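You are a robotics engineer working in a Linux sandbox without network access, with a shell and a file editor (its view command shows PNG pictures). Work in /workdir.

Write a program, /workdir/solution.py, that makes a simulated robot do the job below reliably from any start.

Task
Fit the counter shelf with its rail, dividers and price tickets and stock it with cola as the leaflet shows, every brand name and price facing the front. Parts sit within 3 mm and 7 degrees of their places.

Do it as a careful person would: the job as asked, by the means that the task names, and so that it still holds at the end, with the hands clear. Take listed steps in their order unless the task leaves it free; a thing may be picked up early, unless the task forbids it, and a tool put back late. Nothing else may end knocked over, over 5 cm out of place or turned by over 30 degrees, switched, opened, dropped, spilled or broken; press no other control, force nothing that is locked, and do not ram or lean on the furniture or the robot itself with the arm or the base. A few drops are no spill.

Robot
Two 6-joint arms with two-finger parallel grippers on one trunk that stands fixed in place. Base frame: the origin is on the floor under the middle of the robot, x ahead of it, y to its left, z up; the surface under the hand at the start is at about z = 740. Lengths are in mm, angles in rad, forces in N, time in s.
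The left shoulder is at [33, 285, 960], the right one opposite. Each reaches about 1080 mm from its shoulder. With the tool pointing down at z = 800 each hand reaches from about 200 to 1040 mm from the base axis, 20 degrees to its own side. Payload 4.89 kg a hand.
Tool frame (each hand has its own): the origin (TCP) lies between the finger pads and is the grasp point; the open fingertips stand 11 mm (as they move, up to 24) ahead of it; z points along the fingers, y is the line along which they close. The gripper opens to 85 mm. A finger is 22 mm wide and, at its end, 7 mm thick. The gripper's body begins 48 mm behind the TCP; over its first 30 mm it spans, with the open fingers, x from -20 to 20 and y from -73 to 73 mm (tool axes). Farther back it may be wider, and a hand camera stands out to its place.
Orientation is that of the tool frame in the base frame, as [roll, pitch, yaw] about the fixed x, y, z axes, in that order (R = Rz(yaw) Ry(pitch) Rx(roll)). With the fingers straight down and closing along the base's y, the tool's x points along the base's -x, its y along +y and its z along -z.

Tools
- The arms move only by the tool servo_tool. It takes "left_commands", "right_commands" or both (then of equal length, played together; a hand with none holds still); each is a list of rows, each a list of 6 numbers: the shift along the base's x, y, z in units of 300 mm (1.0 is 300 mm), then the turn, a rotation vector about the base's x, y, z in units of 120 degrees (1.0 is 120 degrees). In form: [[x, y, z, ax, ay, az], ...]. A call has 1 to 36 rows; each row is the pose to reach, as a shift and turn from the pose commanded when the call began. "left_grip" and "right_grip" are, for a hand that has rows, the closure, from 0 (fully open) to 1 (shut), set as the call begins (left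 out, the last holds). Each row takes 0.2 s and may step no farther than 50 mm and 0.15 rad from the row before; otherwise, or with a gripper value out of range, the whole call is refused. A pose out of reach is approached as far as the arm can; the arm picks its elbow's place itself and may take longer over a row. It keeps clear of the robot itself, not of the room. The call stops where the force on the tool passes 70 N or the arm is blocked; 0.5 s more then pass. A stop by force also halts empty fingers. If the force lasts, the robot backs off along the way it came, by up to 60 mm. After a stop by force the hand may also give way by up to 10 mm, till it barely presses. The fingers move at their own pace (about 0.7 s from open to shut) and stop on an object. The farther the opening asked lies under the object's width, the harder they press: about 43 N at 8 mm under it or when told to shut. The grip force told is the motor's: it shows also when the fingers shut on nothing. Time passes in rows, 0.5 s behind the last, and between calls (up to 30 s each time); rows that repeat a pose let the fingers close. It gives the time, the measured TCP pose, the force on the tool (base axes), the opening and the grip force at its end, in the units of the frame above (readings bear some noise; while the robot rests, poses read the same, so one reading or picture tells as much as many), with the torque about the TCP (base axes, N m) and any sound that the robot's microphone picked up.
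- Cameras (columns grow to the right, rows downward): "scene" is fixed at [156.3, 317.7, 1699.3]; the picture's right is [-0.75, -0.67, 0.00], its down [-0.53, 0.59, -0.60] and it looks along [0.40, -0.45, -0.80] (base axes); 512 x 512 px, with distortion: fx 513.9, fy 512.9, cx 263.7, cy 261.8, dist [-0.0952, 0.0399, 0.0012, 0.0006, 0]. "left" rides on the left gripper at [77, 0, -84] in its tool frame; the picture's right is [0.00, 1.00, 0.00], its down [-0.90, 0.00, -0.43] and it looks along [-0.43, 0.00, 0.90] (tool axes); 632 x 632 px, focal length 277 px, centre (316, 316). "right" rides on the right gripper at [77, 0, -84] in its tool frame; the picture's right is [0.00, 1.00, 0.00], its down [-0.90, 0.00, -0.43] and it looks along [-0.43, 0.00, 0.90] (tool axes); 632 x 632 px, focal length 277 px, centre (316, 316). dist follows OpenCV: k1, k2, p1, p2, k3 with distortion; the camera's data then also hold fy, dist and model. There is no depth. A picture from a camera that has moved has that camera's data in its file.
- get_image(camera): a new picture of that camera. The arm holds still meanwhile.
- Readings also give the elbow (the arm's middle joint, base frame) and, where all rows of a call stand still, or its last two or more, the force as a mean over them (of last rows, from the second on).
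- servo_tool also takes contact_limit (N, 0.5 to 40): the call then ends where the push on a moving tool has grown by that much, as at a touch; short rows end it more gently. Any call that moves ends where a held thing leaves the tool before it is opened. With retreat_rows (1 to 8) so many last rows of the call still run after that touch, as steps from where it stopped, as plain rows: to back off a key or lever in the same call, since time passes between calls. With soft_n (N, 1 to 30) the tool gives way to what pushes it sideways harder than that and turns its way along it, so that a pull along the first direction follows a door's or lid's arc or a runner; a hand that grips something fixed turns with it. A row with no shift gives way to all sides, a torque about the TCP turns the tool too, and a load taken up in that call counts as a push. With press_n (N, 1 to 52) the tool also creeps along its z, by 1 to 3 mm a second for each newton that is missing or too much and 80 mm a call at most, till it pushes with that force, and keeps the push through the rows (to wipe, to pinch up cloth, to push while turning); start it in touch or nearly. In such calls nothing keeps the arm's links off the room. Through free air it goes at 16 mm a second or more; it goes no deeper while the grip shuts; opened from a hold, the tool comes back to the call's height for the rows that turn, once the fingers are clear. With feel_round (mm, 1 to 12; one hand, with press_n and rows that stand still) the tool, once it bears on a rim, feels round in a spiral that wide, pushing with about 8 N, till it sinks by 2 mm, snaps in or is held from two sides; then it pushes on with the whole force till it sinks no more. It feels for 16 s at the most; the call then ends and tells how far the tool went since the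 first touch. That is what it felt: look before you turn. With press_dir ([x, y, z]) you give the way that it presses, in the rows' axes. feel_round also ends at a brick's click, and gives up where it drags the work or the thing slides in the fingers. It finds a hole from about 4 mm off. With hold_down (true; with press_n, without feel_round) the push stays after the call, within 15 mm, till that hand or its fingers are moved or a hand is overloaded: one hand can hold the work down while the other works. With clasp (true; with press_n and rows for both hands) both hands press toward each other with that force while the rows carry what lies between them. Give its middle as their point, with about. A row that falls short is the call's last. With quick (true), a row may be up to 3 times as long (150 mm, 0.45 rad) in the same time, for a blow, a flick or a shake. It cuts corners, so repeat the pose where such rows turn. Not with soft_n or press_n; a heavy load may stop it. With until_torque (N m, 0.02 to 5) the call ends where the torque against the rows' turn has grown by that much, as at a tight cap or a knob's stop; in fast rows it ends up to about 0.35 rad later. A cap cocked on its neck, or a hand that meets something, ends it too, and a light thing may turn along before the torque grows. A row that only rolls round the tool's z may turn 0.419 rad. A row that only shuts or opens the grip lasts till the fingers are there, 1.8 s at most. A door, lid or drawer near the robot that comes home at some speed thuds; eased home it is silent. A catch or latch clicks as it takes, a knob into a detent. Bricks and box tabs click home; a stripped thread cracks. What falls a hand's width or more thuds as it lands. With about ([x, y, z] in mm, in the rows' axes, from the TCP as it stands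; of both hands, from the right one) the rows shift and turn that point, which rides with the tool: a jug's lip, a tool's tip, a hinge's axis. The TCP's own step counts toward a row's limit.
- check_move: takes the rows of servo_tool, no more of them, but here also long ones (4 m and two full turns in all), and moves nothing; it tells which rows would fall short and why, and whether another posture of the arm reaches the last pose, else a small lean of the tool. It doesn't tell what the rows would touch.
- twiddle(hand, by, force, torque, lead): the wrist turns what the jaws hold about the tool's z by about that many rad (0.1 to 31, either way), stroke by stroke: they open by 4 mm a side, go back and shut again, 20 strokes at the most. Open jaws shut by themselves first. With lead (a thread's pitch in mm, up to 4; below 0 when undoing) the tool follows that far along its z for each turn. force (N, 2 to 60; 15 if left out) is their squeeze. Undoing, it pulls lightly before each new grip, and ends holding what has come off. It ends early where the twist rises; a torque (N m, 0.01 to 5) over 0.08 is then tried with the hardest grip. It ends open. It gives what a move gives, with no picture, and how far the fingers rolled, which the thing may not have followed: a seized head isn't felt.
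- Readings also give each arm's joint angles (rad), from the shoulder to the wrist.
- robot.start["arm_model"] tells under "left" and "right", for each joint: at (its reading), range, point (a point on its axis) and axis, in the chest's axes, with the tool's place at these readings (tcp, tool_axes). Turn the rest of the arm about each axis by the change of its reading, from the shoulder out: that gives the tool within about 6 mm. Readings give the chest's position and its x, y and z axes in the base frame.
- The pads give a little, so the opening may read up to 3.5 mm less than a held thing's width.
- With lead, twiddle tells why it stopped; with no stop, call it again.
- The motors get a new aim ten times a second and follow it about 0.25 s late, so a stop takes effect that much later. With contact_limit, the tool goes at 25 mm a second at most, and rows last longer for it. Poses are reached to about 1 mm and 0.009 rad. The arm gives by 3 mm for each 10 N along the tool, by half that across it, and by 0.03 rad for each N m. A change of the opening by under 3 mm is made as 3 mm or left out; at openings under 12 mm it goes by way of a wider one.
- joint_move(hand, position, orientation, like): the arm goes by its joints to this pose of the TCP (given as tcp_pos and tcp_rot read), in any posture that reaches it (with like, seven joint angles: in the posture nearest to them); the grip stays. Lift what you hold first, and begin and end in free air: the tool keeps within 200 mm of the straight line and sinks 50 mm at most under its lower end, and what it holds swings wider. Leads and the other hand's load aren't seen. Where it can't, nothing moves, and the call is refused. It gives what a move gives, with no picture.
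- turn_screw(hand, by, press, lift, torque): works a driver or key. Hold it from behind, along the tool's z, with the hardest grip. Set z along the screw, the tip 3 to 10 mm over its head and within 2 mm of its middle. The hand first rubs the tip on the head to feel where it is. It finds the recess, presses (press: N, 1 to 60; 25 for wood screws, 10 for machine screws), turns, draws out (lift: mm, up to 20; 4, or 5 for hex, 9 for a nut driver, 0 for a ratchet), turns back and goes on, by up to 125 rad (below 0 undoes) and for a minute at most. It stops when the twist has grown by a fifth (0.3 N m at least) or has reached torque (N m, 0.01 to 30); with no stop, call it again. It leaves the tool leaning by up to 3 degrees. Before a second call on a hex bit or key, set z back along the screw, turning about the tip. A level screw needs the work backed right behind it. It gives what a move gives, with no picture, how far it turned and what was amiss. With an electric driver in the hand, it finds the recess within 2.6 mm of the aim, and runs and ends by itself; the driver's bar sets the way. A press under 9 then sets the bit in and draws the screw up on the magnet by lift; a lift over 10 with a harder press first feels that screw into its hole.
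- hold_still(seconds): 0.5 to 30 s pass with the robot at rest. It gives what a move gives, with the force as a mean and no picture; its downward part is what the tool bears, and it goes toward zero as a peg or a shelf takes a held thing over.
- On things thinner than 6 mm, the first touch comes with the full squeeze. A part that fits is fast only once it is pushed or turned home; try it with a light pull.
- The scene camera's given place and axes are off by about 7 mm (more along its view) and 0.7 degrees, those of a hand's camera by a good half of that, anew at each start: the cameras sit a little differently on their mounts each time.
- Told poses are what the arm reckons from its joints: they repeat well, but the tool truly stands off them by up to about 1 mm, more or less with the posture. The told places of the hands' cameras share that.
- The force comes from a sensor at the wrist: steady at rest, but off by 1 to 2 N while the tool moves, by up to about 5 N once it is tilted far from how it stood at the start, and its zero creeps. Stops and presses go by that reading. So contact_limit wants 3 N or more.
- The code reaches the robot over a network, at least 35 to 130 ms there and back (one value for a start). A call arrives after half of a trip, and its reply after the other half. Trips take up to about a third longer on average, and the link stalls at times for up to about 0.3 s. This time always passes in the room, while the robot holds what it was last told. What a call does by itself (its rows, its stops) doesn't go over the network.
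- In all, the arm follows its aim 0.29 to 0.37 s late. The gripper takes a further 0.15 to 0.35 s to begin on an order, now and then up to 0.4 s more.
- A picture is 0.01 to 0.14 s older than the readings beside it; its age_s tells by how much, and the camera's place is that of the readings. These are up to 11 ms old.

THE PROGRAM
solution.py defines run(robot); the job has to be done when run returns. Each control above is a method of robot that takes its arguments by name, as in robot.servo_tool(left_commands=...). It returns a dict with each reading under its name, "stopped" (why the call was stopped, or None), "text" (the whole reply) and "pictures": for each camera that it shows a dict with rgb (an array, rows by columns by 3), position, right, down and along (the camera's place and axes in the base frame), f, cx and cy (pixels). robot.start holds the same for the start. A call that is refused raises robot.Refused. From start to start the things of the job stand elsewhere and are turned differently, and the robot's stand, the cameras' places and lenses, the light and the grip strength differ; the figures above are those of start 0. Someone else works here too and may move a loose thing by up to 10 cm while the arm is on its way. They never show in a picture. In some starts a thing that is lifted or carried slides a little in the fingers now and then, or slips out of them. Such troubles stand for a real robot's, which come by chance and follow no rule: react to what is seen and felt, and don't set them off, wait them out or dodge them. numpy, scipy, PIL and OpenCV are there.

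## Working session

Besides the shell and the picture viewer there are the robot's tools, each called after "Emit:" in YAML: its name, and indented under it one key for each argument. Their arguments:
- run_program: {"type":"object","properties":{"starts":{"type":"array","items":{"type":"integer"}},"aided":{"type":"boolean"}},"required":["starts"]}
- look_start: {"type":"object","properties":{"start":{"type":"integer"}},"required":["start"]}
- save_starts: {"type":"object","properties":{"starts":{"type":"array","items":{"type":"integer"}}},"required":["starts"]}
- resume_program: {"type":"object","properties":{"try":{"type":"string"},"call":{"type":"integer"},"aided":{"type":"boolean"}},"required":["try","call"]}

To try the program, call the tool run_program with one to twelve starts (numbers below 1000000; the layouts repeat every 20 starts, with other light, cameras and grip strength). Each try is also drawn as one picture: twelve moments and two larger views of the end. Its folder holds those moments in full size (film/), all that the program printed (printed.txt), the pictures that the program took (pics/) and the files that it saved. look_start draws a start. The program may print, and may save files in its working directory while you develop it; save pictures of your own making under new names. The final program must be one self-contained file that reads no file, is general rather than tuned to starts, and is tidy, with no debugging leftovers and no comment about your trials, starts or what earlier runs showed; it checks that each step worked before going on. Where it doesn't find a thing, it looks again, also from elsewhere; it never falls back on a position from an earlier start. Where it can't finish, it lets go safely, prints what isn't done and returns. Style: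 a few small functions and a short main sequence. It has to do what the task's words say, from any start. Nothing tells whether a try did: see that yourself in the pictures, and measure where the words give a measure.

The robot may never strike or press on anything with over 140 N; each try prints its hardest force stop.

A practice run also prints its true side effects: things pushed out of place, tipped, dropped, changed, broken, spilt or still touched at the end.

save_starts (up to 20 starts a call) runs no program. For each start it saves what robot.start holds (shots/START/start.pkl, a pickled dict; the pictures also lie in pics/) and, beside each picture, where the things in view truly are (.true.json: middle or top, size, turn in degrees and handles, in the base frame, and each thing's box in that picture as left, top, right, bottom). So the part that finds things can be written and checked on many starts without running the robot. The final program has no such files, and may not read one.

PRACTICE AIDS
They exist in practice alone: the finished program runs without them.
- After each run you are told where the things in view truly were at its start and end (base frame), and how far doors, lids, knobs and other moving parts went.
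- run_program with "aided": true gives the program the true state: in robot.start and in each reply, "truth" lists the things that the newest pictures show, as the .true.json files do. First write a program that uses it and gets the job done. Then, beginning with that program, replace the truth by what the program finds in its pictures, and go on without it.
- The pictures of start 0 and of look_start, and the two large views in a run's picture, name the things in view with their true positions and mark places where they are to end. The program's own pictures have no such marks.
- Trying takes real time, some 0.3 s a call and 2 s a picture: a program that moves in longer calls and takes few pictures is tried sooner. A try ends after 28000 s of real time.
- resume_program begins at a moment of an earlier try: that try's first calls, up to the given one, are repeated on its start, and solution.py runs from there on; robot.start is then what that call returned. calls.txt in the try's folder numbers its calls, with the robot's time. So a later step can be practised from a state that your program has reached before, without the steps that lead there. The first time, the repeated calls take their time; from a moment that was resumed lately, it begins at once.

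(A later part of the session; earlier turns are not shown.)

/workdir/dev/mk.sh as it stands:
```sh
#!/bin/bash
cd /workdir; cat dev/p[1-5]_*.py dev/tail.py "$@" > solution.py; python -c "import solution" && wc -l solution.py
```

Emit:
run_program:
  starts: [100,101,102,103,104,105,106,107,108,109,110,111]
  aided: false

```text
start 100: the program ran to its end; ended at 1228 s after 563 calls; force stops 0; side effects: none; picture: runs/022_start100/film.png
truly, at the start (base frame, mm): front rail middle [469.0, -161.0, 770.0], turned -91.0 degrees; shelf divider middle [435.0, -68.0, 778.0], turned -91.0 degrees; shelf divider middle [431.0, -252.0, 778.0], turned -91.0 degrees; shelf divider middle [399.0, -60.0, 778.0], turned -91.0 degrees; yellow price ticket middle [394.0, -300.0, 773.0], turned -91.0 degrees; green price ticket middle [396.0, -205.0, 773.0], turned -91.0 degrees; small cola bottle middle [830.0, 89.0, 838.0], turned -47.0 degrees; small cola bottle middle [653.0, 291.0, 838.0], turned -5.0 degrees; small cola bottle middle [662.0, 146.0, 838.0], turned 72.0 degrees; small cola bottle middle [555.0, 102.0, 838.0], turned 8.0 degrees; slim cola can middle [596.0, -453.0, 807.0], turned 164.0 degrees; slim cola can middle [677.0, -598.0, 807.0], turned -122.0 degrees; slim cola can middle [742.0, -407.0, 807.0], turned 18.0 degrees; slim cola can middle [446.0, -584.0, 807.0], turned -39.0 degrees; slotted block middle [433.0, -160.0, 750.0], turned -91.0 degrees; counter shelf middle [627.0, -150.0, 790.0], turned -90.0 degrees
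truly, at the end (base frame, mm): front rail middle [582.0, -150.0, 792.0], turned -90.0 degrees; shelf divider middle [648.0, -64.0, 800.0], turned 180.0 degrees; shelf divider middle [648.0, -150.0, 800.0], turned -180.0 degrees; shelf divider middle [648.0, -236.0, 800.0], turned -180.0 degrees; yellow price ticket middle [548.0, -64.0, 771.0], turned -90.0 degrees; green price ticket middle [548.0, -236.0, 771.0], turned -90.0 degrees; small cola bottle middle [617.0, -106.0, 868.0], turned -90.0 degrees; small cola bottle middle [617.0, -20.0, 868.0], turned -88.0 degrees; small cola bottle middle [678.0, -20.0, 868.0], turned -91.0 degrees; small cola bottle middle [677.0, -108.0, 868.0], turned -93.0 degrees; slim cola can middle [677.0, -279.0, 837.0], turned -90.0 degrees; slim cola can middle [617.0, -193.0, 837.0], turned -90.0 degrees; slim cola can middle [678.0, -193.0, 837.0], turned -91.0 degrees; slim cola can middle [618.0, -280.0, 837.0], turned -87.0 degrees
Looking again: the can slipped out.
Looking again: the bottle slipped out.
The shelf is fitted and stocked.

start 101: the program ran to its end; ended at 1013 s after 490 calls; force stops 0; side effects: none; picture: runs/022_start101/film.png
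truly, at the start (base frame, mm): front rail middle [376.0, 29.0, 770.0], turned -92.0 degrees; shelf divider middle [344.0, 122.0, 778.0], turned -92.0 degrees; shelf divider middle [337.0, -62.0, 778.0], turned -92.0 degrees; shelf divider middle [308.0, 131.0, 778.0], turned -92.0 degrees; yellow price ticket middle [299.0, -109.0, 773.0], turned -92.0 degrees; green price ticket middle [302.0, -14.0, 773.0], turned -92.0 degrees; small cola bottle middle [682.0, 314.0, 838.0], turned 76.0 degrees; small cola bottle middle [694.0, 152.0, 838.0], turned 142.0 degrees; small cola bottle middle [602.0, 386.0, 838.0], turned 4.0 degrees; small cola bottle middle [519.0, 264.0, 838.0], turned -75.0 degrees; slim cola can middle [614.0, -278.0, 807.0], turned 41.0 degrees; slim cola can middle [639.0, -394.0, 807.0], turned 44.0 degrees; slim cola can middle [341.0, -280.0, 807.0], turned 17.0 degrees; slim cola can middle [485.0, -419.0, 807.0], turned -102.0 degrees; counter shelf middle [527.0, 0.0, 790.0], turned -90.0 degrees; slotted block middle [340.0, 30.0, 750.0], turned -92.0 degrees
truly, at the end (base frame, mm): front rail middle [482.0, 1.0, 792.0], turned -90.0 degrees; shelf divider middle [548.0, 86.0, 800.0], turned 0.0 degrees; shelf divider middle [548.0, 0.0, 800.0], turned 180.0 degrees; shelf divider middle [548.0, -85.0, 800.0], turned -180.0 degrees; yellow price ticket middle [448.0, 86.0, 771.0], turned -90.0 degrees; green price ticket middle [448.0, -85.0, 771.0], turned -90.0 degrees; small cola bottle middle [517.0, 44.0, 868.0], turned -88.0 degrees; small cola bottle middle [576.0, 44.0, 868.0], turned -89.0 degrees; small cola bottle middle [516.0, 130.0, 868.0], turned -88.0 degrees; small cola bottle middle [576.0, 129.0, 868.0],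 turned -90.0 degrees; slim cola can middle [576.0, -43.0, 837.0], turned -89.0 degrees; slim cola can middle [576.0, -129.0, 837.0], turned -90.0 degrees; slim cola can middle [516.0, -43.0, 837.0], turned -90.0 degrees; slim cola can middle [517.0, -129.0, 837.0], turned -88.0 degrees
The shelf is fitted and stocked.

start 102: the program ran to its end; ended at 1208 s after 523 calls; force stops 0; side effects: none; picture: runs/022_start102/film.png
truly, at the start (base frame, mm): front rail middle [542.0, -44.0, 770.0], turned -84.0 degrees; shelf divider middle [497.0, 44.0, 778.0], turned -84.0 degrees; shelf divider middle [516.0, -139.0, 778.0], turned -84.0 degrees; shelf divider middle [460.0, 48.0, 778.0], turned -84.0 degrees; yellow price ticket middle [485.0, -191.0, 773.0], turned -84.0 degrees; green price ticket middle [475.0, -96.0, 773.0], turned -84.0 degrees; small cola bottle middle [765.0, 340.0, 838.0], turned 100.0 degrees; small cola bottle middle [873.0, 123.0, 838.0], turned 47.0 degrees; small cola bottle middle [639.0, 268.0, 838.0], turned 93.0 degrees; small cola bottle middle [546.0, 184.0, 838.0], turned -178.0 degrees; slim cola can middle [872.0, -286.0, 807.0], turned 47.0 degrees; slim cola can middle [508.0, -427.0, 807.0], turned 111.0 degrees; slim cola can middle [636.0, -495.0, 807.0], turned 162.0 degrees; slim cola can middle [660.0, -361.0, 807.0], turned -70.0 degrees; counter shelf middle [677.0, -100.0, 790.0], turned -90.0 degrees; slotted block middle [506.0, -48.0, 750.0], turned -84.0 degrees
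truly, at the end (base frame, mm): front rail middle [632.0, -99.0, 792.0], turned -90.0 degrees; shelf divider middle [697.0, -14.0, 800.0], turned 180.0 degrees; shelf divider middle [698.0, -100.0, 800.0], turned 180.0 degrees; shelf divider middle [698.0, -186.0, 800.0], turned 0.0 degrees; yellow price ticket middle [598.0, -14.0, 771.0], turned -90.0 degrees; green price ticket middle [598.0, -186.0, 771.0], turned -90.0 degrees; small cola bottle middle [668.0, 29.0, 868.0], turned -93.0 degrees; small cola bottle middle [727.0, -58.0, 868.0], turned -94.0 degrees; small cola bottle middle [667.0, -58.0, 868.0], turned -91.0 degrees; small cola bottle middle [728.0, 28.0, 868.0], turned -90.0 degrees; slim cola can middle [727.0, -142.0, 837.0], turned -91.0 degrees; slim cola can middle [667.0, -143.0, 837.0], turned -89.0 degrees; slim cola can middle [668.0, -229.0, 837.0], turned -89.0 degrees; slim cola can middle [727.0, -229.0, 837.0], turned -88.0 degrees
Looking again: the rail is not where it was put.
The shelf is fitted and stocked.

start 103: the program ran to its end; ended at 1018 s after 472 calls; force stops 0; side effects: none; picture: runs/022_start103/film.png
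truly, at the start (base frame, mm): front rail middle [539.0, -159.0, 770.0], turned -86.0 degrees; shelf divider middle [497.0, -70.0, 778.0], turned -86.0 degrees; shelf divider middle [510.0, -254.0, 778.0], turned -86.0 degrees; shelf divider middle [460.0, -65.0, 778.0], turned -86.0 degrees; yellow price ticket middle [477.0, -304.0, 773.0], turned -86.0 degrees; green price ticket middle [471.0, -209.0, 773.0], turned -86.0 degrees; small cola bottle middle [874.0, 142.0, 838.0], turned 135.0 degrees; small cola bottle middle [832.0, 241.0, 838.0], turned -39.0 degrees; small cola bottle middle [846.0, 364.0, 838.0], turned -3.0 degrees; small cola bottle middle [565.0, 389.0, 838.0], turned 89.0 degrees; slim cola can middle [523.0, -401.0, 807.0], turned 136.0 degrees; slim cola can middle [777.0, -476.0, 807.0], turned 162.0 degrees; slim cola can middle [843.0, -251.0, 807.0], turned -122.0 degrees; slim cola can middle [730.0, -290.0, 807.0], turned -109.0 degrees; slotted block middle [503.0, -162.0, 750.0], turned -86.0 degrees; counter shelf middle [677.0, -50.0, 790.0], turned -90.0 degrees
truly, at the end (base frame, mm): front rail middle [632.0, -49.0, 792.0], turned -90.0 degrees; shelf divider middle [698.0, 37.0, 800.0], turned 0.0 degrees; shelf divider middle [698.0, -136.0, 800.0], turned 0.0 degrees; shelf divider middle [698.0, -50.0, 800.0], turned 180.0 degrees; yellow price ticket middle [598.0, 37.0, 771.0], turned -90.0 degrees; green price ticket middle [598.0, -136.0, 771.0], turned -90.0 degrees; small cola bottle middle [727.0, -6.0, 868.0], turned -86.0 degrees; small cola bottle middle [728.0, 80.0, 868.0], turned -88.0 degrees; small cola bottle middle [667.0, 80.0, 868.0], turned -88.0 degrees; small cola bottle middle [666.0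, -6.0, 868.0], turned -86.0 degrees; slim cola can middle [667.0, -94.0, 837.0], turned -90.0 degrees; slim cola can middle [667.0, -179.0, 837.0], turned -89.0 degrees; slim cola can middle [727.0, -93.0, 837.0], turned -90.0 degrees; slim cola can middle [727.0, -179.0, 837.0], turned -89.0 degrees
The shelf is fitted and stocked.

start 104: the program ran to its end; ended at 976 s after 469 calls; force stops 0; side effects: none; picture: runs/022_start104/film.png
truly, at the start (base frame, mm): front rail middle [574.0, 62.0, 770.0], turned -89.0 degrees; shelf divider middle [537.0, 153.0, 778.0], turned -89.0 degrees; shelf divider middle [540.0, -31.0, 778.0], turned -89.0 degrees; shelf divider middle [501.0, 161.0, 778.0], turned -89.0 degrees; yellow price ticket middle [505.0, -79.0, 773.0], turned -89.0 degrees; green price ticket middle [503.0, 16.0, 773.0], turned -89.0 degrees; small cola bottle middle [881.0, 338.0, 838.0], turned 179.0 degrees; small cola bottle middle [631.0, 313.0, 838.0], turned 155.0 degrees; small cola bottle middle [762.0, 299.0, 838.0], turned 29.0 degrees; small cola bottle middle [620.0, 432.0, 838.0], turned -2.0 degrees; slim cola can middle [886.0, 27.0, 807.0], turned -121.0 degrees; slim cola can middle [525.0, -210.0, 807.0], turned -51.0 degrees; slim cola can middle [783.0, -306.0, 807.0], turned -172.0 degrees; slim cola can middle [907.0, -299.0, 807.0], turned 88.0 degrees; slotted block middle [538.0, 61.0, 750.0], turned -89.0 degrees; counter shelf middle [727.0, 50.0, 790.0], turned -90.0 degrees
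truly, at the end (base frame, mm): front rail middle [682.0, 50.0, 792.0], turned -90.0 degrees; shelf divider middle [748.0, 136.0, 800.0], turned 0.0 degrees; shelf divider middle [748.0, 50.0, 800.0], turned 0.0 degrees; shelf divider middle [748.0, -36.0, 800.0], turned 180.0 degrees; yellow price ticket middle [648.0, 136.0, 771.0], turned -90.0 degrees; green price ticket middle [648.0, -36.0, 771.0], turned -90.0 degrees; small cola bottle middle [777.0, 179.0, 868.0], turned -89.0 degrees; small cola bottle middle [717.0, 93.0, 868.0], turned -86.0 degrees; small cola bottle middle [777.0, 94.0, 868.0], turned -87.0 degrees; small cola bottle middle [717.0, 180.0, 868.0], turned -87.0 degrees; slim cola can middle [777.0, 7.0, 837.0], turned -90.0 degrees; slim cola can middle [716.0, 7.0, 837.0], turned -90.0 degrees; slim cola can middle [777.0, -79.0, 837.0], turned -91.0 degrees; slim cola can middle [717.0, -79.0, 837.0], turned -89.0 degrees
The shelf is fitted and stocked.

start 105: the program ran to its end; ended at 1228 s after 551 calls; force stops 0; side effects: none; picture: runs/022_start105/film.png
truly, at the start (base frame, mm): front rail middle [398.0, 6.0, 770.0], turned -88.0 degrees; shelf divider middle [358.0, 97.0, 778.0], turned -88.0 degrees; shelf divider middle [366.0, -87.0, 778.0], turned -88.0 degrees; shelf divider middle [322.0, 103.0, 778.0], turned -88.0 degrees; yellow price ticket middle [332.0, -136.0, 773.0], turned -88.0 degrees; green price ticket middle [328.0, -42.0, 773.0], turned -88.0 degrees; small cola bottle middle [716.0, -71.0, 838.0], turned 115.0 degrees; small cola bottle middle [516.0, 279.0, 838.0], turned 109.0 degrees; small cola bottle middle [710.0, 42.0, 838.0], turned -44.0 degrees; small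 cola bottle middle [411.0, 344.0, 838.0], turned 43.0 degrees; slim cola can middle [681.0, -521.0, 807.0], turned 87.0 degrees; slim cola can middle [597.0, -314.0, 807.0], turned 88.0 degrees; slim cola can middle [330.0, -248.0, 807.0], turned -129.0 degrees; slim cola can middle [476.0, -426.0, 807.0], turned -25.0 degrees; counter shelf middle [527.0, -50.0, 790.0], turned -90.0 degrees; leaflet middle [879.0, -83.0, 873.0], turned -88.0 degrees
truly, at the end (base frame, mm): front rail middle [482.0, -49.0, 792.0], turned -90.0 degrees; shelf divider middle [548.0, 36.0, 800.0], turned 0.0 degrees; shelf divider middle [548.0, -50.0, 800.0], turned 180.0 degrees; shelf divider middle [548.0, -136.0, 800.0], turned 180.0 degrees; yellow price ticket middle [448.0, 36.0, 771.0], turned -90.0 degrees; green price ticket middle [448.0, -136.0, 771.0], turned -90.0 degrees; small cola bottle middle [578.0, 79.0, 868.0], turned -87.0 degrees; small cola bottle middle [518.0, -7.0, 868.0], turned -92.0 degrees; small cola bottle middle [577.0, -7.0, 868.0], turned -90.0 degrees; small cola bottle middle [517.0, 79.0, 868.0], turned -87.0 degrees; slim cola can middle [517.0, -179.0, 837.0], turned -87.0 degrees; slim cola can middle [577.0, -94.0, 837.0], turned -88.0 degrees; slim cola can middle [577.0, -180.0, 837.0], turned -88.0 degrees; slim cola can middle [517.0, -93.0, 837.0], turned -90.0 degrees
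Looking again: the bottle slipped out.
The shelf is fitted and stocked.

start 106: the program ran to its end; ended at 1281 s after 591 calls; force stops 0; side effects: none; picture: runs/022_start106/film.png
truly, at the start (base frame, mm): front rail middle [588.0, -49.0, 770.0], turned -83.0 degrees; shelf divider middle [540.0, 38.0, 778.0], turned -83.0 degrees; shelf divider middle [564.0, -145.0, 778.0], turned -83.0 degrees; shelf divider middle [503.0, 41.0, 778.0], turned -83.0 degrees; yellow price ticket middle [534.0, -197.0, 773.0], turned -83.0 degrees; green price ticket middle [522.0, -103.0, 773.0], turned -83.0 degrees; small cola bottle middle [885.0, 408.0, 838.0], turned -138.0 degrees; small cola bottle middle [729.0, 251.0, 838.0], turned -155.0 degrees; small cola bottle middle [880.0, 260.0, 838.0], turned 119.0 degrees; small cola bottle middle [655.0, 344.0, 838.0], turned 129.0 degrees; slim cola can middle [771.0, -246.0, 807.0], turned -6.0 degrees; slim cola can middle [602.0, -314.0, 807.0], turned -112.0 degrees; slim cola can middle [809.0, -373.0, 807.0], turned 103.0 degrees; slim cola can middle [655.0, -426.0, 807.0], turned 75.0 degrees; slotted block middle [552.0, -53.0, 750.0], turned -83.0 degrees; counter shelf middle [727.0, 0.0, 790.0], turned -90.0 degrees
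truly, at the end (base frame, mm): front rail middle [682.0, 1.0, 792.0], turned -90.0 degrees; shelf divider middle [748.0, 86.0, 800.0], turned 0.0 degrees; shelf divider middle [748.0, 0.0, 800.0], turned 0.0 degrees; shelf divider middle [748.0, -86.0, 800.0], turned 180.0 degrees; yellow price ticket middle [648.0, 86.0, 771.0], turned -90.0 degrees; green price ticket middle [648.0, -86.0, 771.0], turned -90.0 degrees; small cola bottle middle [717.0, 131.0, 868.0], turned -87.0 degrees; small cola bottle middle [777.0, 44.0, 868.0], turned -87.0 degrees; small cola bottle middle [777.0, 131.0, 868.0], turned -87.0 degrees; small cola bottle middle [718.0, 44.0, 868.0], turned -89.0 degrees; slim cola can middle [776.0, -43.0, 837.0], turned -92.0 degrees; slim cola can middle [717.0, -44.0, 837.0], turned -91.0 degrees; slim cola can middle [777.0, -130.0, 837.0], turned -89.0 degrees; slim cola can middle [717.0, -129.0, 837.0], turned -89.0 degrees
Looking again: the divider slipped out.
Looking again: the divider is not where it was put.
The shelf is fitted and stocked.

start 107: the program ran to its end; ended at 1039 s after 487 calls; force stops 0; side effects: none; picture: runs/022_start107/film.png
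truly, at the start (base frame, mm): front rail middle [428.0, -45.0, 770.0], turned -85.0 degrees; shelf divider middle [385.0, 44.0, 778.0], turned -85.0 degrees; shelf divider middle [400.0, -140.0, 778.0], turned -85.0 degrees; shelf divider middle [348.0, 49.0, 778.0], turned -85.0 degrees; yellow price ticket middle [368.0, -191.0, 773.0], turned -85.0 degrees; green price ticket middle [360.0, -96.0, 773.0], turned -85.0 degrees; small cola bottle middle [592.0, 184.0, 838.0], turned -164.0 degrees; small cola bottle middle [710.0, 292.0, 838.0], turned 73.0 degrees; small cola bottle middle [416.0, 186.0, 838.0], turned 164.0 degrees; small cola bottle middle [407.0, 286.0, 838.0], turned -106.0 degrees; slim cola can middle [558.0, -333.0, 807.0], turned 82.0 degrees; slim cola can middle [577.0, -539.0, 807.0], turned 97.0 degrees; slim cola can middle [475.0, -429.0, 807.0], turned 112.0 degrees; slim cola can middle [422.0, -314.0, 807.0], turned 138.0 degrees; counter shelf middle [577.0, -50.0, 790.0], turned -90.0 degrees; leaflet middle [912.0, -61.0, 873.0], turned -94.0 degrees
truly, at the end (base frame, mm): front rail middle [532.0, -50.0, 792.0], turned -90.0 degrees; shelf divider middle [598.0, 36.0, 800.0], turned 0.0 degrees; shelf divider middle [598.0, -50.0, 800.0], turned -180.0 degrees; shelf divider middle [598.0, -136.0, 800.0], turned -180.0 degrees; yellow price ticket middle [498.0, 36.0, 771.0], turned -90.0 degrees; green price ticket middle [498.0, -136.0, 771.0], turned -90.0 degrees; small cola bottle middle [627.0, -7.0, 868.0], turned -88.0 degrees; small cola bottle middle [627.0, 79.0, 868.0], turned -89.0 degrees; small cola bottle middle [568.0, -6.0, 868.0], turned -89.0 degrees; small cola bottle middle [566.0, 79.0, 868.0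], turned -88.0 degrees; slim cola can middle [628.0, -93.0, 837.0], turned -90.0 degrees; slim cola can middle [568.0, -180.0, 837.0], turned -89.0 degrees; slim cola can middle [568.0, -93.0, 837.0], turned -91.0 degrees; slim cola can middle [628.0, -179.0, 837.0], turned -89.0 degrees
The shelf is fitted and stocked.

start 108: the program ran to its end; ended at 1315 s after 613 calls; force stops 0; side effects: none; picture: runs/022_start108/film.png
truly, at the start (base frame, mm): front rail middle [536.0, 50.0, 770.0], turned -90.0 degrees; shelf divider middle [500.0, 142.0, 778.0], turned -90.0 degrees; shelf divider middle [500.0, -42.0, 778.0], turned -90.0 degrees; shelf divider middle [464.0, 150.0, 778.0], turned -90.0 degrees; yellow price ticket middle [464.0, -90.0, 773.0], turned -90.0 degrees; green price ticket middle [464.0, 5.0, 773.0], turned -90.0 degrees; small cola bottle middle [519.0, 317.0, 838.0], turned -140.0 degrees; small cola bottle middle [653.0, 364.0, 838.0], turned -37.0 degrees; small cola bottle middle [828.0, -43.0, 838.0], turned -145.0 degrees; small cola bottle middle [593.0, 516.0, 838.0], turned 129.0 degrees; slim cola can middle [588.0, -225.0, 807.0], turned -79.0 degrees; slim cola can middle [715.0, -342.0, 807.0], turned 87.0 degrees; slim cola can middle [808.0, -181.0, 807.0], turned -8.0 degrees; slim cola can middle [479.0, -309.0, 807.0], turned 74.0 degrees; slotted block middle [500.0, 50.0, 750.0], turned -90.0 degrees; counter shelf middle [677.0, 50.0, 790.0], turned -90.0 degrees
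truly, at the end (base frame, mm): front rail middle [632.0, 51.0, 792.0], turned -90.0 degrees; shelf divider middle [698.0, 136.0, 800.0], turned -180.0 degrees; shelf divider middle [698.0, 50.0, 800.0], turned 180.0 degrees; shelf divider middle [698.0, -36.0, 800.0], turned 0.0 degrees; yellow price ticket middle [463.0, -90.0, 773.0], turned -90.0 degrees; green price ticket middle [464.0, 5.0, 773.0], turned -90.0 degrees; small cola bottle middle [519.0, 317.0, 838.0], turned -140.0 degrees; small cola bottle middle [724.0, 86.0, 868.0], turned -94.0 degrees; small cola bottle middle [828.0, -43.0, 838.0], turned -145.0 degrees; small cola bottle middle [593.0, 516.0, 838.0], turned 129.0 degrees; slim cola can middle [727.0, -79.0, 837.0], turned -90.0 degrees; slim cola can middle [715.0, -342.0, 807.0], turned 87.0 degrees; slim cola can middle [727.0, 7.0, 837.0], turned -90.0 degrees; slim cola can middle [479.0, -309.0, 807.0], turned 74.0 degrees
es not show in the hand.
Looking again: the bottle does not show in the hand.
Looking again: the bottle does not show in the hand.
Looking again: the bottle does not show in the hand.
Looking again: the bottle does not show in the hand.
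Looking again: the bottle is not where it was put.
Looking again: the left arm has no way back.
Looking again: the left arm has no way back.
Looking again: the left arm did not get there (out of reach).
Looking again: the left arm did not get there (out of reach).
Looking again: the left arm did not get there (out of reach).
Looking again: the left arm did not get there (out of reach).
Looking again: the left arm did not get there (out of reach).
Looking again: the left arm did not get there (out of reach).
Looking again: the left arm did not get there (out of reach).
Looking again: the left arm did not get there (out of reach).
Looking again: the left arm did not get there (out of reach).
Looking again: the left arm did not get there (out of reach).
Looking again: the left arm did not get there (out of reach).
Looking again: the left arm did not get there (out of reach).
Looking again: the left arm did not get there (out of reach).
Looking again: the left arm did not get there (out of reach).
Looking again: the left arm did not get there (out of reach).
Looking again: the left arm did not get there (out of reach).
Looking again: the left arm did not get there (out of reach).
Looking again: the left arm did not get there (out of reach).
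Looking again: the left arm did not get there (out of reach).
Looking again: the left arm did not get there (out of reach).
Looking again: the left arm did not get there (out of reach).
Looking again: the left arm did not get there (out of reach).
Looking again: the left arm did not get there (out of reach).
Looking again: the left arm did not get there (out of reach).
Looking again: the left arm did not get there (out of reach).
Looking again: the left arm did not get there (out of reach).
Looking again: the left arm did not get there (out of reach).
Looking again: the left arm did not get there (out of reach).
Looking again: the left arm did not get there (out of reach).
Looking again: the left arm did not get there (out of reach).
Looking again: the left arm did not get there (out of reach).
Not done: bottle at (50.5, 43), bottle at (50.5, 129), can at (-9.5, -43), can at (-9.5, -129), bottle at (-9.5, 43), bottle at (-9.5, 129), yellow ticket at (-79.5, 86), green ticket at (-79.5, -86)

start 109: the program ran to its end; ended at 1067 s after 473 calls; force stops 0; side effects: none; picture: runs/022_start109/film.png
truly, at the start (base frame, mm): front rail middle [469.0, -103.0, 770.0], turned -91.0 degrees; shelf divider middle [434.0, -10.0, 778.0], turned -91.0 degrees; shelf divider middle [432.0, -194.0, 778.0], turned -91.0 degrees; shelf divider middle [398.0, -2.0, 778.0], turned -91.0 degrees; yellow price ticket middle [395.0, -242.0, 773.0], turned -91.0 degrees; green price ticket middle [396.0, -147.0, 773.0], turned -91.0 degrees; small cola bottle middle [800.0, 129.0, 838.0], turned 71.0 degrees; small cola bottle middle [421.0, 134.0, 838.0], turned 21.0 degrees; small cola bottle middle [501.0, 254.0, 838.0], turned 93.0 degrees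; small cola bottle middle [770.0, 44.0, 838.0], turned 89.0 degrees; slim cola can middle [675.0, -340.0, 807.0], turned -171.0 degrees; slim cola can middle [861.0, -337.0, 807.0], turned 108.0 degrees; slim cola can middle [772.0, -277.0, 807.0], turned -21.0 degrees; slim cola can middle [672.0, -520.0, 807.0], turned -69.0 degrees; counter shelf middle [627.0, -100.0, 790.0], turned -90.0 degrees; slotted block middle [433.0, -102.0, 750.0], turned -91.0 degrees
truly, at the end (base frame, mm): front rail middle [582.0, -100.0, 792.0], turned -90.0 degrees; shelf divider middle [647.0, -14.0, 800.0], turned 180.0 degrees; shelf divider middle [648.0, -100.0, 800.0], turned 180.0 degrees; shelf divider middle [648.0, -186.0, 800.0], turned 0.0 degrees; yellow price ticket middle [548.0, -14.0, 771.0], turned -90.0 degrees; green price ticket middle [548.0, -186.0, 771.0], turned -90.0 degrees; small cola bottle middle [677.0, 29.0, 868.0], turned -91.0 degrees; small cola bottle middle [617.0, -57.0, 868.0], turned -89.0 degrees; small cola bottle middle [618.0, 29.0, 868.0], turned -90.0 degrees; small cola bottle middle [677.0, -57.0, 868.0], turned -89.0 degrees; slim cola can middle [677.0, -230.0, 837.0], turned -88.0 degrees; slim cola can middle [617.0, -143.0, 837.0], turned -89.0 degrees; slim cola can middle [677.0, -143.0, 837.0], turned -89.0 degrees; slim cola can middle [618.0, -230.0, 837.0], turned -90.0 degrees
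The shelf is fitted and stocked.

start 110: the program ran to its end; ended at 756 s after 399 calls; force stops 0; side effects: none; picture: runs/022_start110/film.png
truly, at the start (base frame, mm): front rail middle [514.0, -15.0, 770.0], turned -91.0 degrees; shelf divider middle [479.0, 78.0, 778.0], turned -91.0 degrees; shelf divider middle [476.0, -106.0, 778.0], turned -91.0 degrees; shelf divider middle [444.0, 86.0, 778.0], turned -91.0 degrees; yellow price ticket middle [440.0, -154.0, 773.0], turned -91.0 degrees; green price ticket middle [441.0, -59.0, 773.0], turned -91.0 degrees; small cola bottle middle [838.0, 195.0, 838.0], turned -36.0 degrees; small cola bottle middle [892.0, 325.0, 838.0], turned 173.0 degrees; small cola bottle middle [441.0, 255.0, 838.0], turned 15.0 degrees; small cola bottle middle [566.0, 340.0, 838.0], turned 67.0 degrees; slim cola can middle [719.0, -490.0, 807.0], turned 129.0 degrees; slim cola can middle [575.0, -318.0, 807.0], turned 174.0 degrees; slim cola can middle [488.0, -317.0, 807.0], turned -138.0 degrees; slim cola can middle [722.0, -261.0, 807.0], turned 160.0 degrees; slotted block middle [478.0, -14.0, 750.0], turned -91.0 degrees; counter shelf middle [677.0, 0.0, 790.0], turned -90.0 degrees
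truly, at the end (base frame, mm): front rail middle [632.0, 1.0, 792.0], turned -90.0 degrees; shelf divider middle [698.0, 86.0, 800.0], turned 180.0 degrees; shelf divider middle [698.0, 0.0, 800.0], turned 180.0 degrees; shelf divider middle [698.0, -86.0, 800.0], turned -180.0 degrees; yellow price ticket middle [440.0, -153.0, 773.0], turned -91.0 degrees; green price ticket middle [441.0, -58.0, 773.0], turned -91.0 degrees; small cola bottle middle [836.0, 196.0, 838.0], turned -34.0 degrees; small cola bottle middle [892.0, 325.0, 838.0], turned 173.0 degrees; small cola bottle middle [441.0, 255.0, 838.0], turned 15.0 degrees; small cola bottle middle [566.0, 340.0, 838.0], turned 67.0 degrees; slim cola can middle [719.0, -490.0, 807.0], turned 129.0 degrees; slim cola can middle [725.0, -129.0, 837.0], turned -89.0 degrees; slim cola can middle [488.0, -317.0, 807.0], turned -138.0 degrees; slim cola can middle [726.0, -43.0, 837.0], turned -92.0 degrees
 there (out of reach).
Looking again: the left arm has no way back.
Looking again: the left arm did not get there (out of reach).
Looking again: the left arm did not get there (out of reach).
Looking again: the left arm did not get there (out of reach).
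Looking again: the left arm did not get there (out of reach).
Looking again: the left arm did not get there (out of reach).
Looking again: the left arm did not get there (out of reach).
Looking again: the left arm did not get there (out of reach).
Looking again: the left arm did not get there (out of reach).
Looking again: the left arm did not get there (out of reach).
Looking again: the left arm did not get there (out of reach).
Looking again: the left arm did not get there (out of reach).
Looking again: the left arm did not get there (out of reach).
Looking again: the left arm did not get there (out of reach).
Looking again: the left arm did not get there (out of reach).
Looking again: the left arm did not get there (out of reach).
Looking again: the left arm did not get there (out of reach).
Looking again: the left arm did not get there (out of reach).
Looking again: the left arm did not get there (out of reach).
Looking again: the left arm did not get there (out of reach).
Looking again: the left arm did not get there (out of reach).
Looking again: the left arm did not get there (out of reach).
Looking again: the left arm did not get there (out of reach).
Looking again: the left arm did not get there (out of reach).
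Looking again: the left arm did not get there (out of reach).
Looking again: the left arm did not get there (out of reach).
Looking again: the left arm did not get there (out of reach).
Looking again: the left arm did not get there (out of reach).
Looking again: the left arm did not get there (out of reach).
Looking again: the left arm did not get there (out of reach).
Looking again: the left arm did not get there (out of reach).
Looking again: the left arm did not get there (out of reach).
Looking again: the left arm did not get there (out of reach).
Looking again: the left arm did not get there (out of reach).
Looking again: the left arm did not get there (out of reach).
Looking again: the left arm did not get there (out of reach).
Looking again: the left arm did not get there (out of reach).
Not done: bottle at (50.5, 43), bottle at (50.5, 129), can at (-9.5, -43), can at (-9.5, -129), bottle at (-9.5, 43), bottle at (-9.5, 129), yellow ticket at (-79.5, 86), green ticket at (-79.5, -86)

start 111: the program ran to its end; ended at 1600 s after 659 calls; force stops 0; side effects: none; picture: runs/022_start111/film.png
truly, at the start (base frame, mm): front rail middle [546.0, -51.0, 770.0], turned -91.0 degrees; shelf divider middle [512.0, 41.0, 778.0], turned -91.0 degrees; shelf divider middle [509.0, -143.0, 778.0], turned -91.0 degrees; shelf divider middle [476.0, 50.0, 778.0], turned -91.0 degrees; yellow price ticket middle [472.0, -190.0, 773.0], turned -91.0 degrees; green price ticket middle [473.0, -95.0, 773.0], turned -91.0 degrees; small cola bottle middle [662.0, 260.0, 838.0], turned -57.0 degrees; small cola bottle middle [860.0, 447.0, 838.0], turned 124.0 degrees; small cola bottle middle [842.0, 76.0, 838.0], turned -92.0 degrees;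 small cola bottle middle [806.0, 256.0, 838.0], turned -109.0 degrees; slim cola can middle [537.0, -336.0, 807.0], turned -70.0 degrees; slim cola can middle [783.0, -423.0, 807.0], turned 135.0 degrees; slim cola can middle [709.0, -344.0, 807.0], turned 89.0 degrees; slim cola can middle [787.0, -238.0, 807.0], turned 21.0 degrees; counter shelf middle [677.0, 0.0, 790.0], turned -90.0 degrees; slotted block middle [510.0, -51.0, 750.0], turned -91.0 degrees
truly, at the end (base frame, mm): front rail middle [632.0, 1.0, 792.0], turned -90.0 degrees; shelf divider middle [697.0, 87.0, 800.0], turned 0.0 degrees; shelf divider middle [698.0, -85.0, 800.0], turned 180.0 degrees; shelf divider middle [698.0, 0.0, 800.0], turned -180.0 degrees; yellow price ticket middle [598.0, 87.0, 771.0], turned -90.0 degrees; green price ticket middle [599.0, -85.0, 771.0], turned -90.0 degrees; small cola bottle middle [668.0, 45.0, 868.0], turned -87.0 degrees; small cola bottle middle [860.0, 447.0, 838.0], turned 124.0 degrees; small cola bottle middle [728.0, 129.0, 868.0], turned -87.0 degrees; small cola bottle middle [667.0, 131.0, 868.0], turned -88.0 degrees; slim cola can middle [667.0, -43.0, 837.0], turned -91.0 degrees; slim cola can middle [667.0, -128.0, 837.0], turned -90.0 degrees; slim cola can middle [728.0, -129.0, 837.0], turned -90.0 degrees; slim cola can middle [727.0, -43.0, 837.0], turned -91.0 degrees
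Looking again: there is no way for the bottle.
Looking again: there is no way for the bottle.
Looking again: there is no way for the bottle.
Looking again: there is no way for the bottle.
Looking again: there is no way for the bottle.
Looking again: there is no way for the bottle.
Looking again: there is no way for the bottle.
Looking again: there is no way for the bottle.
Looking again: there is no way for the bottle.
Not done: bottle at (50.5, 43)
```

```bash
cd /workdir/runs; for s in 108 110 111; do echo "== $s"; uniq -c 022_start$s/printed.txt | head -20; done; ls 022_start110 022_start110/pics | head -30; head -5 022_start110/calls.txt | cut -c1-400; wc -l 022_start110/calls.txt
```

```text
== 108
      1 Looking again: the bottle slipped out.
      1 Looking again: the bottle has moved.
      5 Looking again: the bottle does not show in the hand.
      1 Looking again: the bottle is not where it was put.
      2 Looking again: the left arm has no way back.
     31 Looking again: the left arm did not get there (out of reach).
      1 Not done: bottle at (50.5, 43), bottle at (50.5, 129), can at (-9.5, -43), can at (-9.5, -129), bottle at (-9.5, 43), bottle at (-9.5, 129), yellow ticket at (-79.5, 86), green ticket at (-79.5, -86)
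== 110
      1 Looking again: the divider slipped out.
      1 Looking again: the bottle slipped out.
      1 Looking again: the left arm has no way back.
      2 Looking again: the left arm did not get there (out of reach).
      1 Looking again: the left arm has no way back.
     36 Looking again: the left arm did not get there (out of reach).
      1 Not done: bottle at (50.5, 43), bottle at (50.5, 129), can at (-9.5, -43), can at (-9.5, -129), bottle at (-9.5, 43), bottle at (-9.5, 129), yellow ticket at (-79.5, 86), green ticket at (-79.5, -86)
== 111
      9 Looking again: there is no way for the bottle.
      1 Not done: bottle at (50.5, 43)
022_start110:
calls.txt
film
film.png
pics
printed.txt
solution.py

022_start110/pics:
000_left.json
000_left.png
000_right.json
000_right.png
000_scene.json
000_scene.png
009_left.json
009_left.png
011_left.json
011_left.png
014_left.json
014_left.png
017_right.json
017_right.png
020_right.json
020_right.png
022_right.json
022_right.png
028_left.json
028_left.png
031_left.json
1 1.5 s servo_tool
2 3.8 s servo_tool
3 5.1 s servo_tool
4 7.8 s servo_tool
5 9.1 s servo_tool
399 022_start110/calls.txt
```

View /workdir/runs/022_start110/film.png

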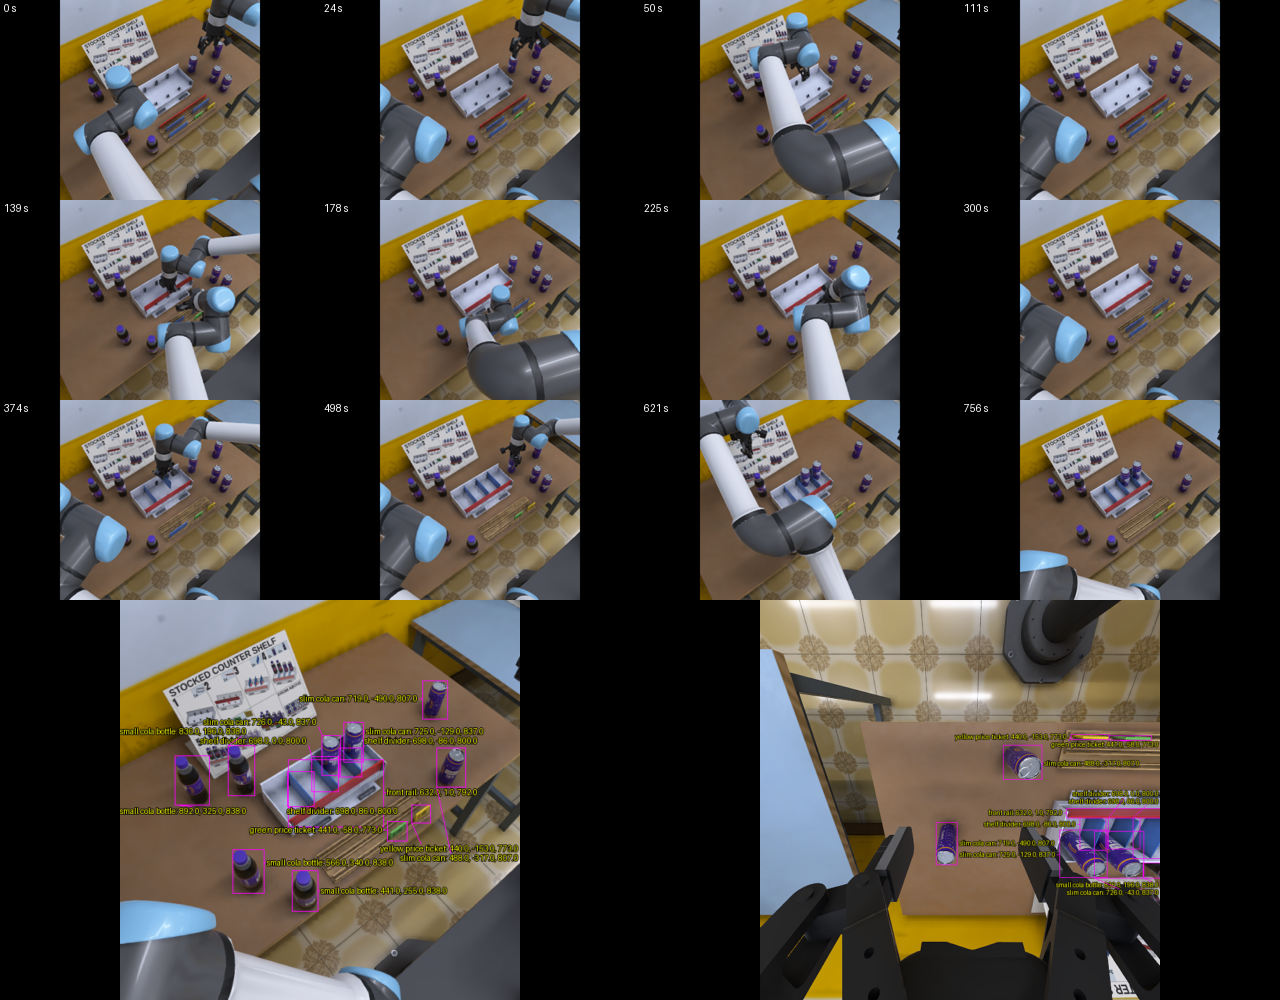

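View /workdir/runs/022_start108/film.png

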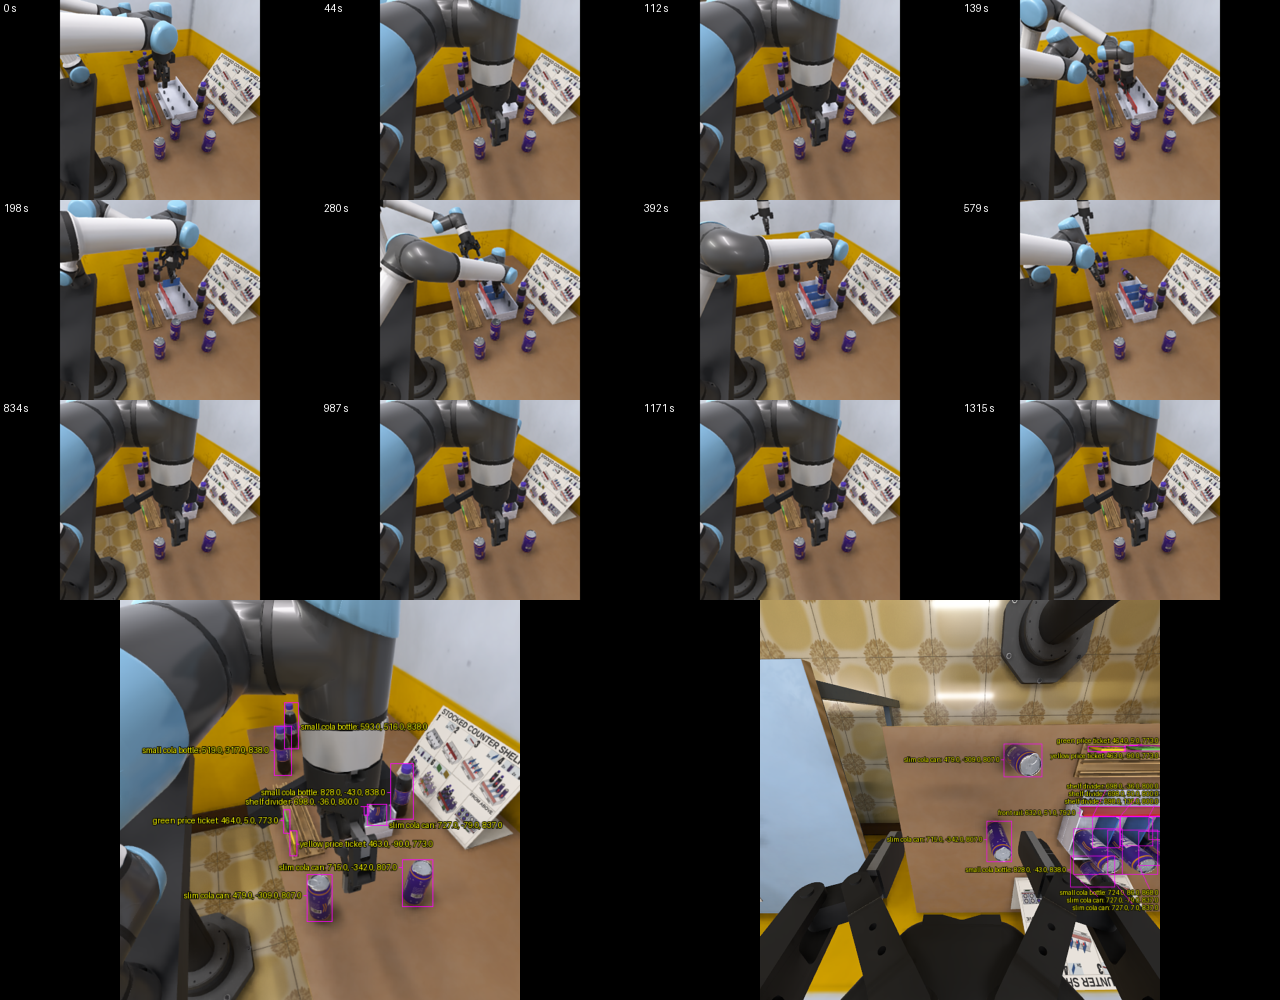

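```bash
cd /workdir && dev/mk.sh
```

```text
1596 solution.py
```

Emit:
run_program:
  starts: [108,110,111]
  aided: true

```text
start 108: the program ran to its end; ended at 1136 s after 525 calls; force stops 0; side effects: none; picture: runs/023_start108/film.png
truly, at the start (base frame, mm): front rail middle [536.0, 50.0, 770.0], turned -90.0 degrees; shelf divider middle [500.0, 142.0, 778.0], turned -90.0 degrees; shelf divider middle [500.0, -42.0, 778.0], turned -90.0 degrees; shelf divider middle [464.0, 150.0, 778.0], turned -90.0 degrees; yellow price ticket middle [464.0, -90.0, 773.0], turned -90.0 degrees; green price ticket middle [464.0, 5.0, 773.0], turned -90.0 degrees; small cola bottle middle [519.0, 317.0, 838.0], turned -140.0 degrees; small cola bottle middle [653.0, 364.0, 838.0], turned -37.0 degrees; small cola bottle middle [828.0, -43.0, 838.0], turned -145.0 degrees; small cola bottle middle [593.0, 516.0, 838.0], turned 129.0 degrees; slim cola can middle [588.0, -225.0, 807.0], turned -79.0 degrees; slim cola can middle [715.0, -342.0, 807.0], turned 87.0 degrees; slim cola can middle [808.0, -181.0, 807.0], turned -8.0 degrees; slim cola can middle [479.0, -309.0, 807.0], turned 74.0 degrees; slotted block middle [500.0, 50.0, 750.0], turned -90.0 degrees; counter shelf middle [677.0, 50.0, 790.0], turned -90.0 degrees
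truly, at the end (base frame, mm): front rail middle [632.0, 50.0, 792.0], turned -90.0 degrees; shelf divider middle [698.0, 136.0, 800.0], turned 0.0 degrees; shelf divider middle [698.0, 50.0, 800.0], turned 0.0 degrees; shelf divider middle [697.0, -36.0, 800.0], turned 0.0 degrees; yellow price ticket middle [598.0, 136.0, 771.0], turned -90.0 degrees; green price ticket middle [598.0, -36.0, 771.0], turned -91.0 degrees; small cola bottle middle [667.0, 93.0, 868.0], turned -85.0 degrees; small cola bottle middle [726.0, 92.0, 868.0], turned -88.0 degrees; small cola bottle middle [727.0, 180.0, 868.0], turned -90.0 degrees; small cola bottle middle [666.0, 181.0, 868.0], turned -86.0 degrees; slim cola can middle [728.0, -79.0, 837.0], turned -89.0 degrees; slim cola can middle [667.0, 7.0, 837.0], turned -92.0 degrees; slim cola can middle [727.0, 7.0, 837.0], turned -92.0 degrees; slim cola can middle [667.0, -79.0, 837.0], turned -91.0 degrees
Looking again: the bottle slipped out.
The shelf is fitted and stocked.

start 110: the program ran to its end; ended at 1215 s after 590 calls; force stops 0; side effects: none; picture: runs/023_start110/film.png
truly, at the start (base frame, mm): front rail middle [514.0, -15.0, 770.0], turned -91.0 degrees; shelf divider middle [479.0, 78.0, 778.0], turned -91.0 degrees; shelf divider middle [476.0, -106.0, 778.0], turned -91.0 degrees; shelf divider middle [444.0, 86.0, 778.0], turned -91.0 degrees; yellow price ticket middle [440.0, -154.0, 773.0], turned -91.0 degrees; green price ticket middle [441.0, -59.0, 773.0], turned -91.0 degrees; small cola bottle middle [838.0, 195.0, 838.0], turned -36.0 degrees; small cola bottle middle [892.0, 325.0, 838.0], turned 173.0 degrees; small cola bottle middle [441.0, 255.0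, 838.0], turned 15.0 degrees; small cola bottle middle [566.0, 340.0, 838.0], turned 67.0 degrees; slim cola can middle [719.0, -490.0, 807.0], turned 129.0 degrees; slim cola can middle [575.0, -318.0, 807.0], turned 174.0 degrees; slim cola can middle [488.0, -317.0, 807.0], turned -138.0 degrees; slim cola can middle [722.0, -261.0, 807.0], turned 160.0 degrees; slotted block middle [478.0, -14.0, 750.0], turned -91.0 degrees; counter shelf middle [677.0, 0.0, 790.0], turned -90.0 degrees
truly, at the end (base frame, mm): front rail middle [632.0, 1.0, 792.0], turned -90.0 degrees; shelf divider middle [699.0, 86.0, 800.0], turned 0.0 degrees; shelf divider middle [698.0, 0.0, 800.0], turned 0.0 degrees; shelf divider middle [698.0, -86.0, 800.0], turned -180.0 degrees; yellow price ticket middle [598.0, 86.0, 771.0], turned -90.0 degrees; green price ticket middle [598.0, -86.0, 771.0], turned -90.0 degrees; small cola bottle middle [728.0, 43.0, 868.0], turned -89.0 degrees; small cola bottle middle [727.0, 130.0, 868.0], turned -90.0 degrees; small cola bottle middle [666.0, 42.0, 868.0], turned -91.0 degrees; small cola bottle middle [666.0, 129.0, 868.0], turned -86.0 degrees; slim cola can middle [667.0, -129.0, 837.0], turned -90.0 degrees; slim cola can middle [726.0, -129.0, 837.0], turned -92.0 degrees; slim cola can middle [666.0, -43.0, 837.0], turned -91.0 degrees; slim cola can middle [726.0, -43.0, 837.0], turned -91.0 degrees
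Looking again: the can is not where it was put.
Looking again: the can slipped out.
The shelf is fitted and stocked.

start 111: the program ran to its end; ended at 1036 s after 475 calls; force stops 0; side effects: none; picture: runs/023_start111/film.png
truly, at the start (base frame, mm): front rail middle [546.0, -51.0, 770.0], turned -91.0 degrees; shelf divider middle [512.0, 41.0, 778.0], turned -91.0 degrees; shelf divider middle [509.0, -143.0, 778.0], turned -91.0 degrees; shelf divider middle [476.0, 50.0, 778.0], turned -91.0 degrees; yellow price ticket middle [472.0, -190.0, 773.0], turned -91.0 degrees; green price ticket middle [473.0, -95.0, 773.0], turned -91.0 degrees; small cola bottle middle [662.0, 260.0, 838.0], turned -57.0 degrees; small cola bottle middle [860.0, 447.0, 838.0], turned 124.0 degrees; small cola bottle middle [842.0, 76.0, 838.0], turned -92.0 degrees; small cola bottle middle [806.0, 256.0, 838.0], turned -109.0 degrees; slim cola can middle [537.0, -336.0, 807.0], turned -70.0 degrees; slim cola can middle [783.0, -423.0, 807.0], turned 135.0 degrees; slim cola can middle [709.0, -344.0, 807.0], turned 89.0 degrees; slim cola can middle [787.0, -238.0, 807.0], turned 21.0 degrees; counter shelf middle [677.0, 0.0, 790.0], turned -90.0 degrees; slotted block middle [510.0, -51.0, 750.0], turned -91.0 degrees
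truly, at the end (base frame, mm): front rail middle [632.0, 1.0, 792.0], turned -90.0 degrees; shelf divider middle [698.0, 86.0, 800.0], turned 0.0 degrees; shelf divider middle [698.0, -85.0, 800.0], turned 180.0 degrees; shelf divider middle [698.0, 0.0, 800.0], turned -180.0 degrees; yellow price ticket middle [598.0, 87.0, 771.0], turned -90.0 degrees; green price ticket middle [598.0, -85.0, 771.0], turned -90.0 degrees; small cola bottle middle [727.0, 130.0, 868.0], turned -88.0 degrees; small cola bottle middle [667.0, 129.0, 868.0], turned -88.0 degrees; small cola bottle middle [727.0, 43.0, 868.0], turned -86.0 degrees; small cola bottle middle [667.0, 43.0, 868.0], turned -87.0 degrees; slim cola can middle [667.0, -44.0, 837.0], turned -91.0 degrees; slim cola can middle [667.0, -129.0, 837.0], turned -90.0 degrees; slim cola can middle [727.0, -130.0, 837.0], turned -90.0 degrees; slim cola can middle [727.0, -43.0, 837.0], turned -92.0 degrees
The shelf is fitted and stocked.
```

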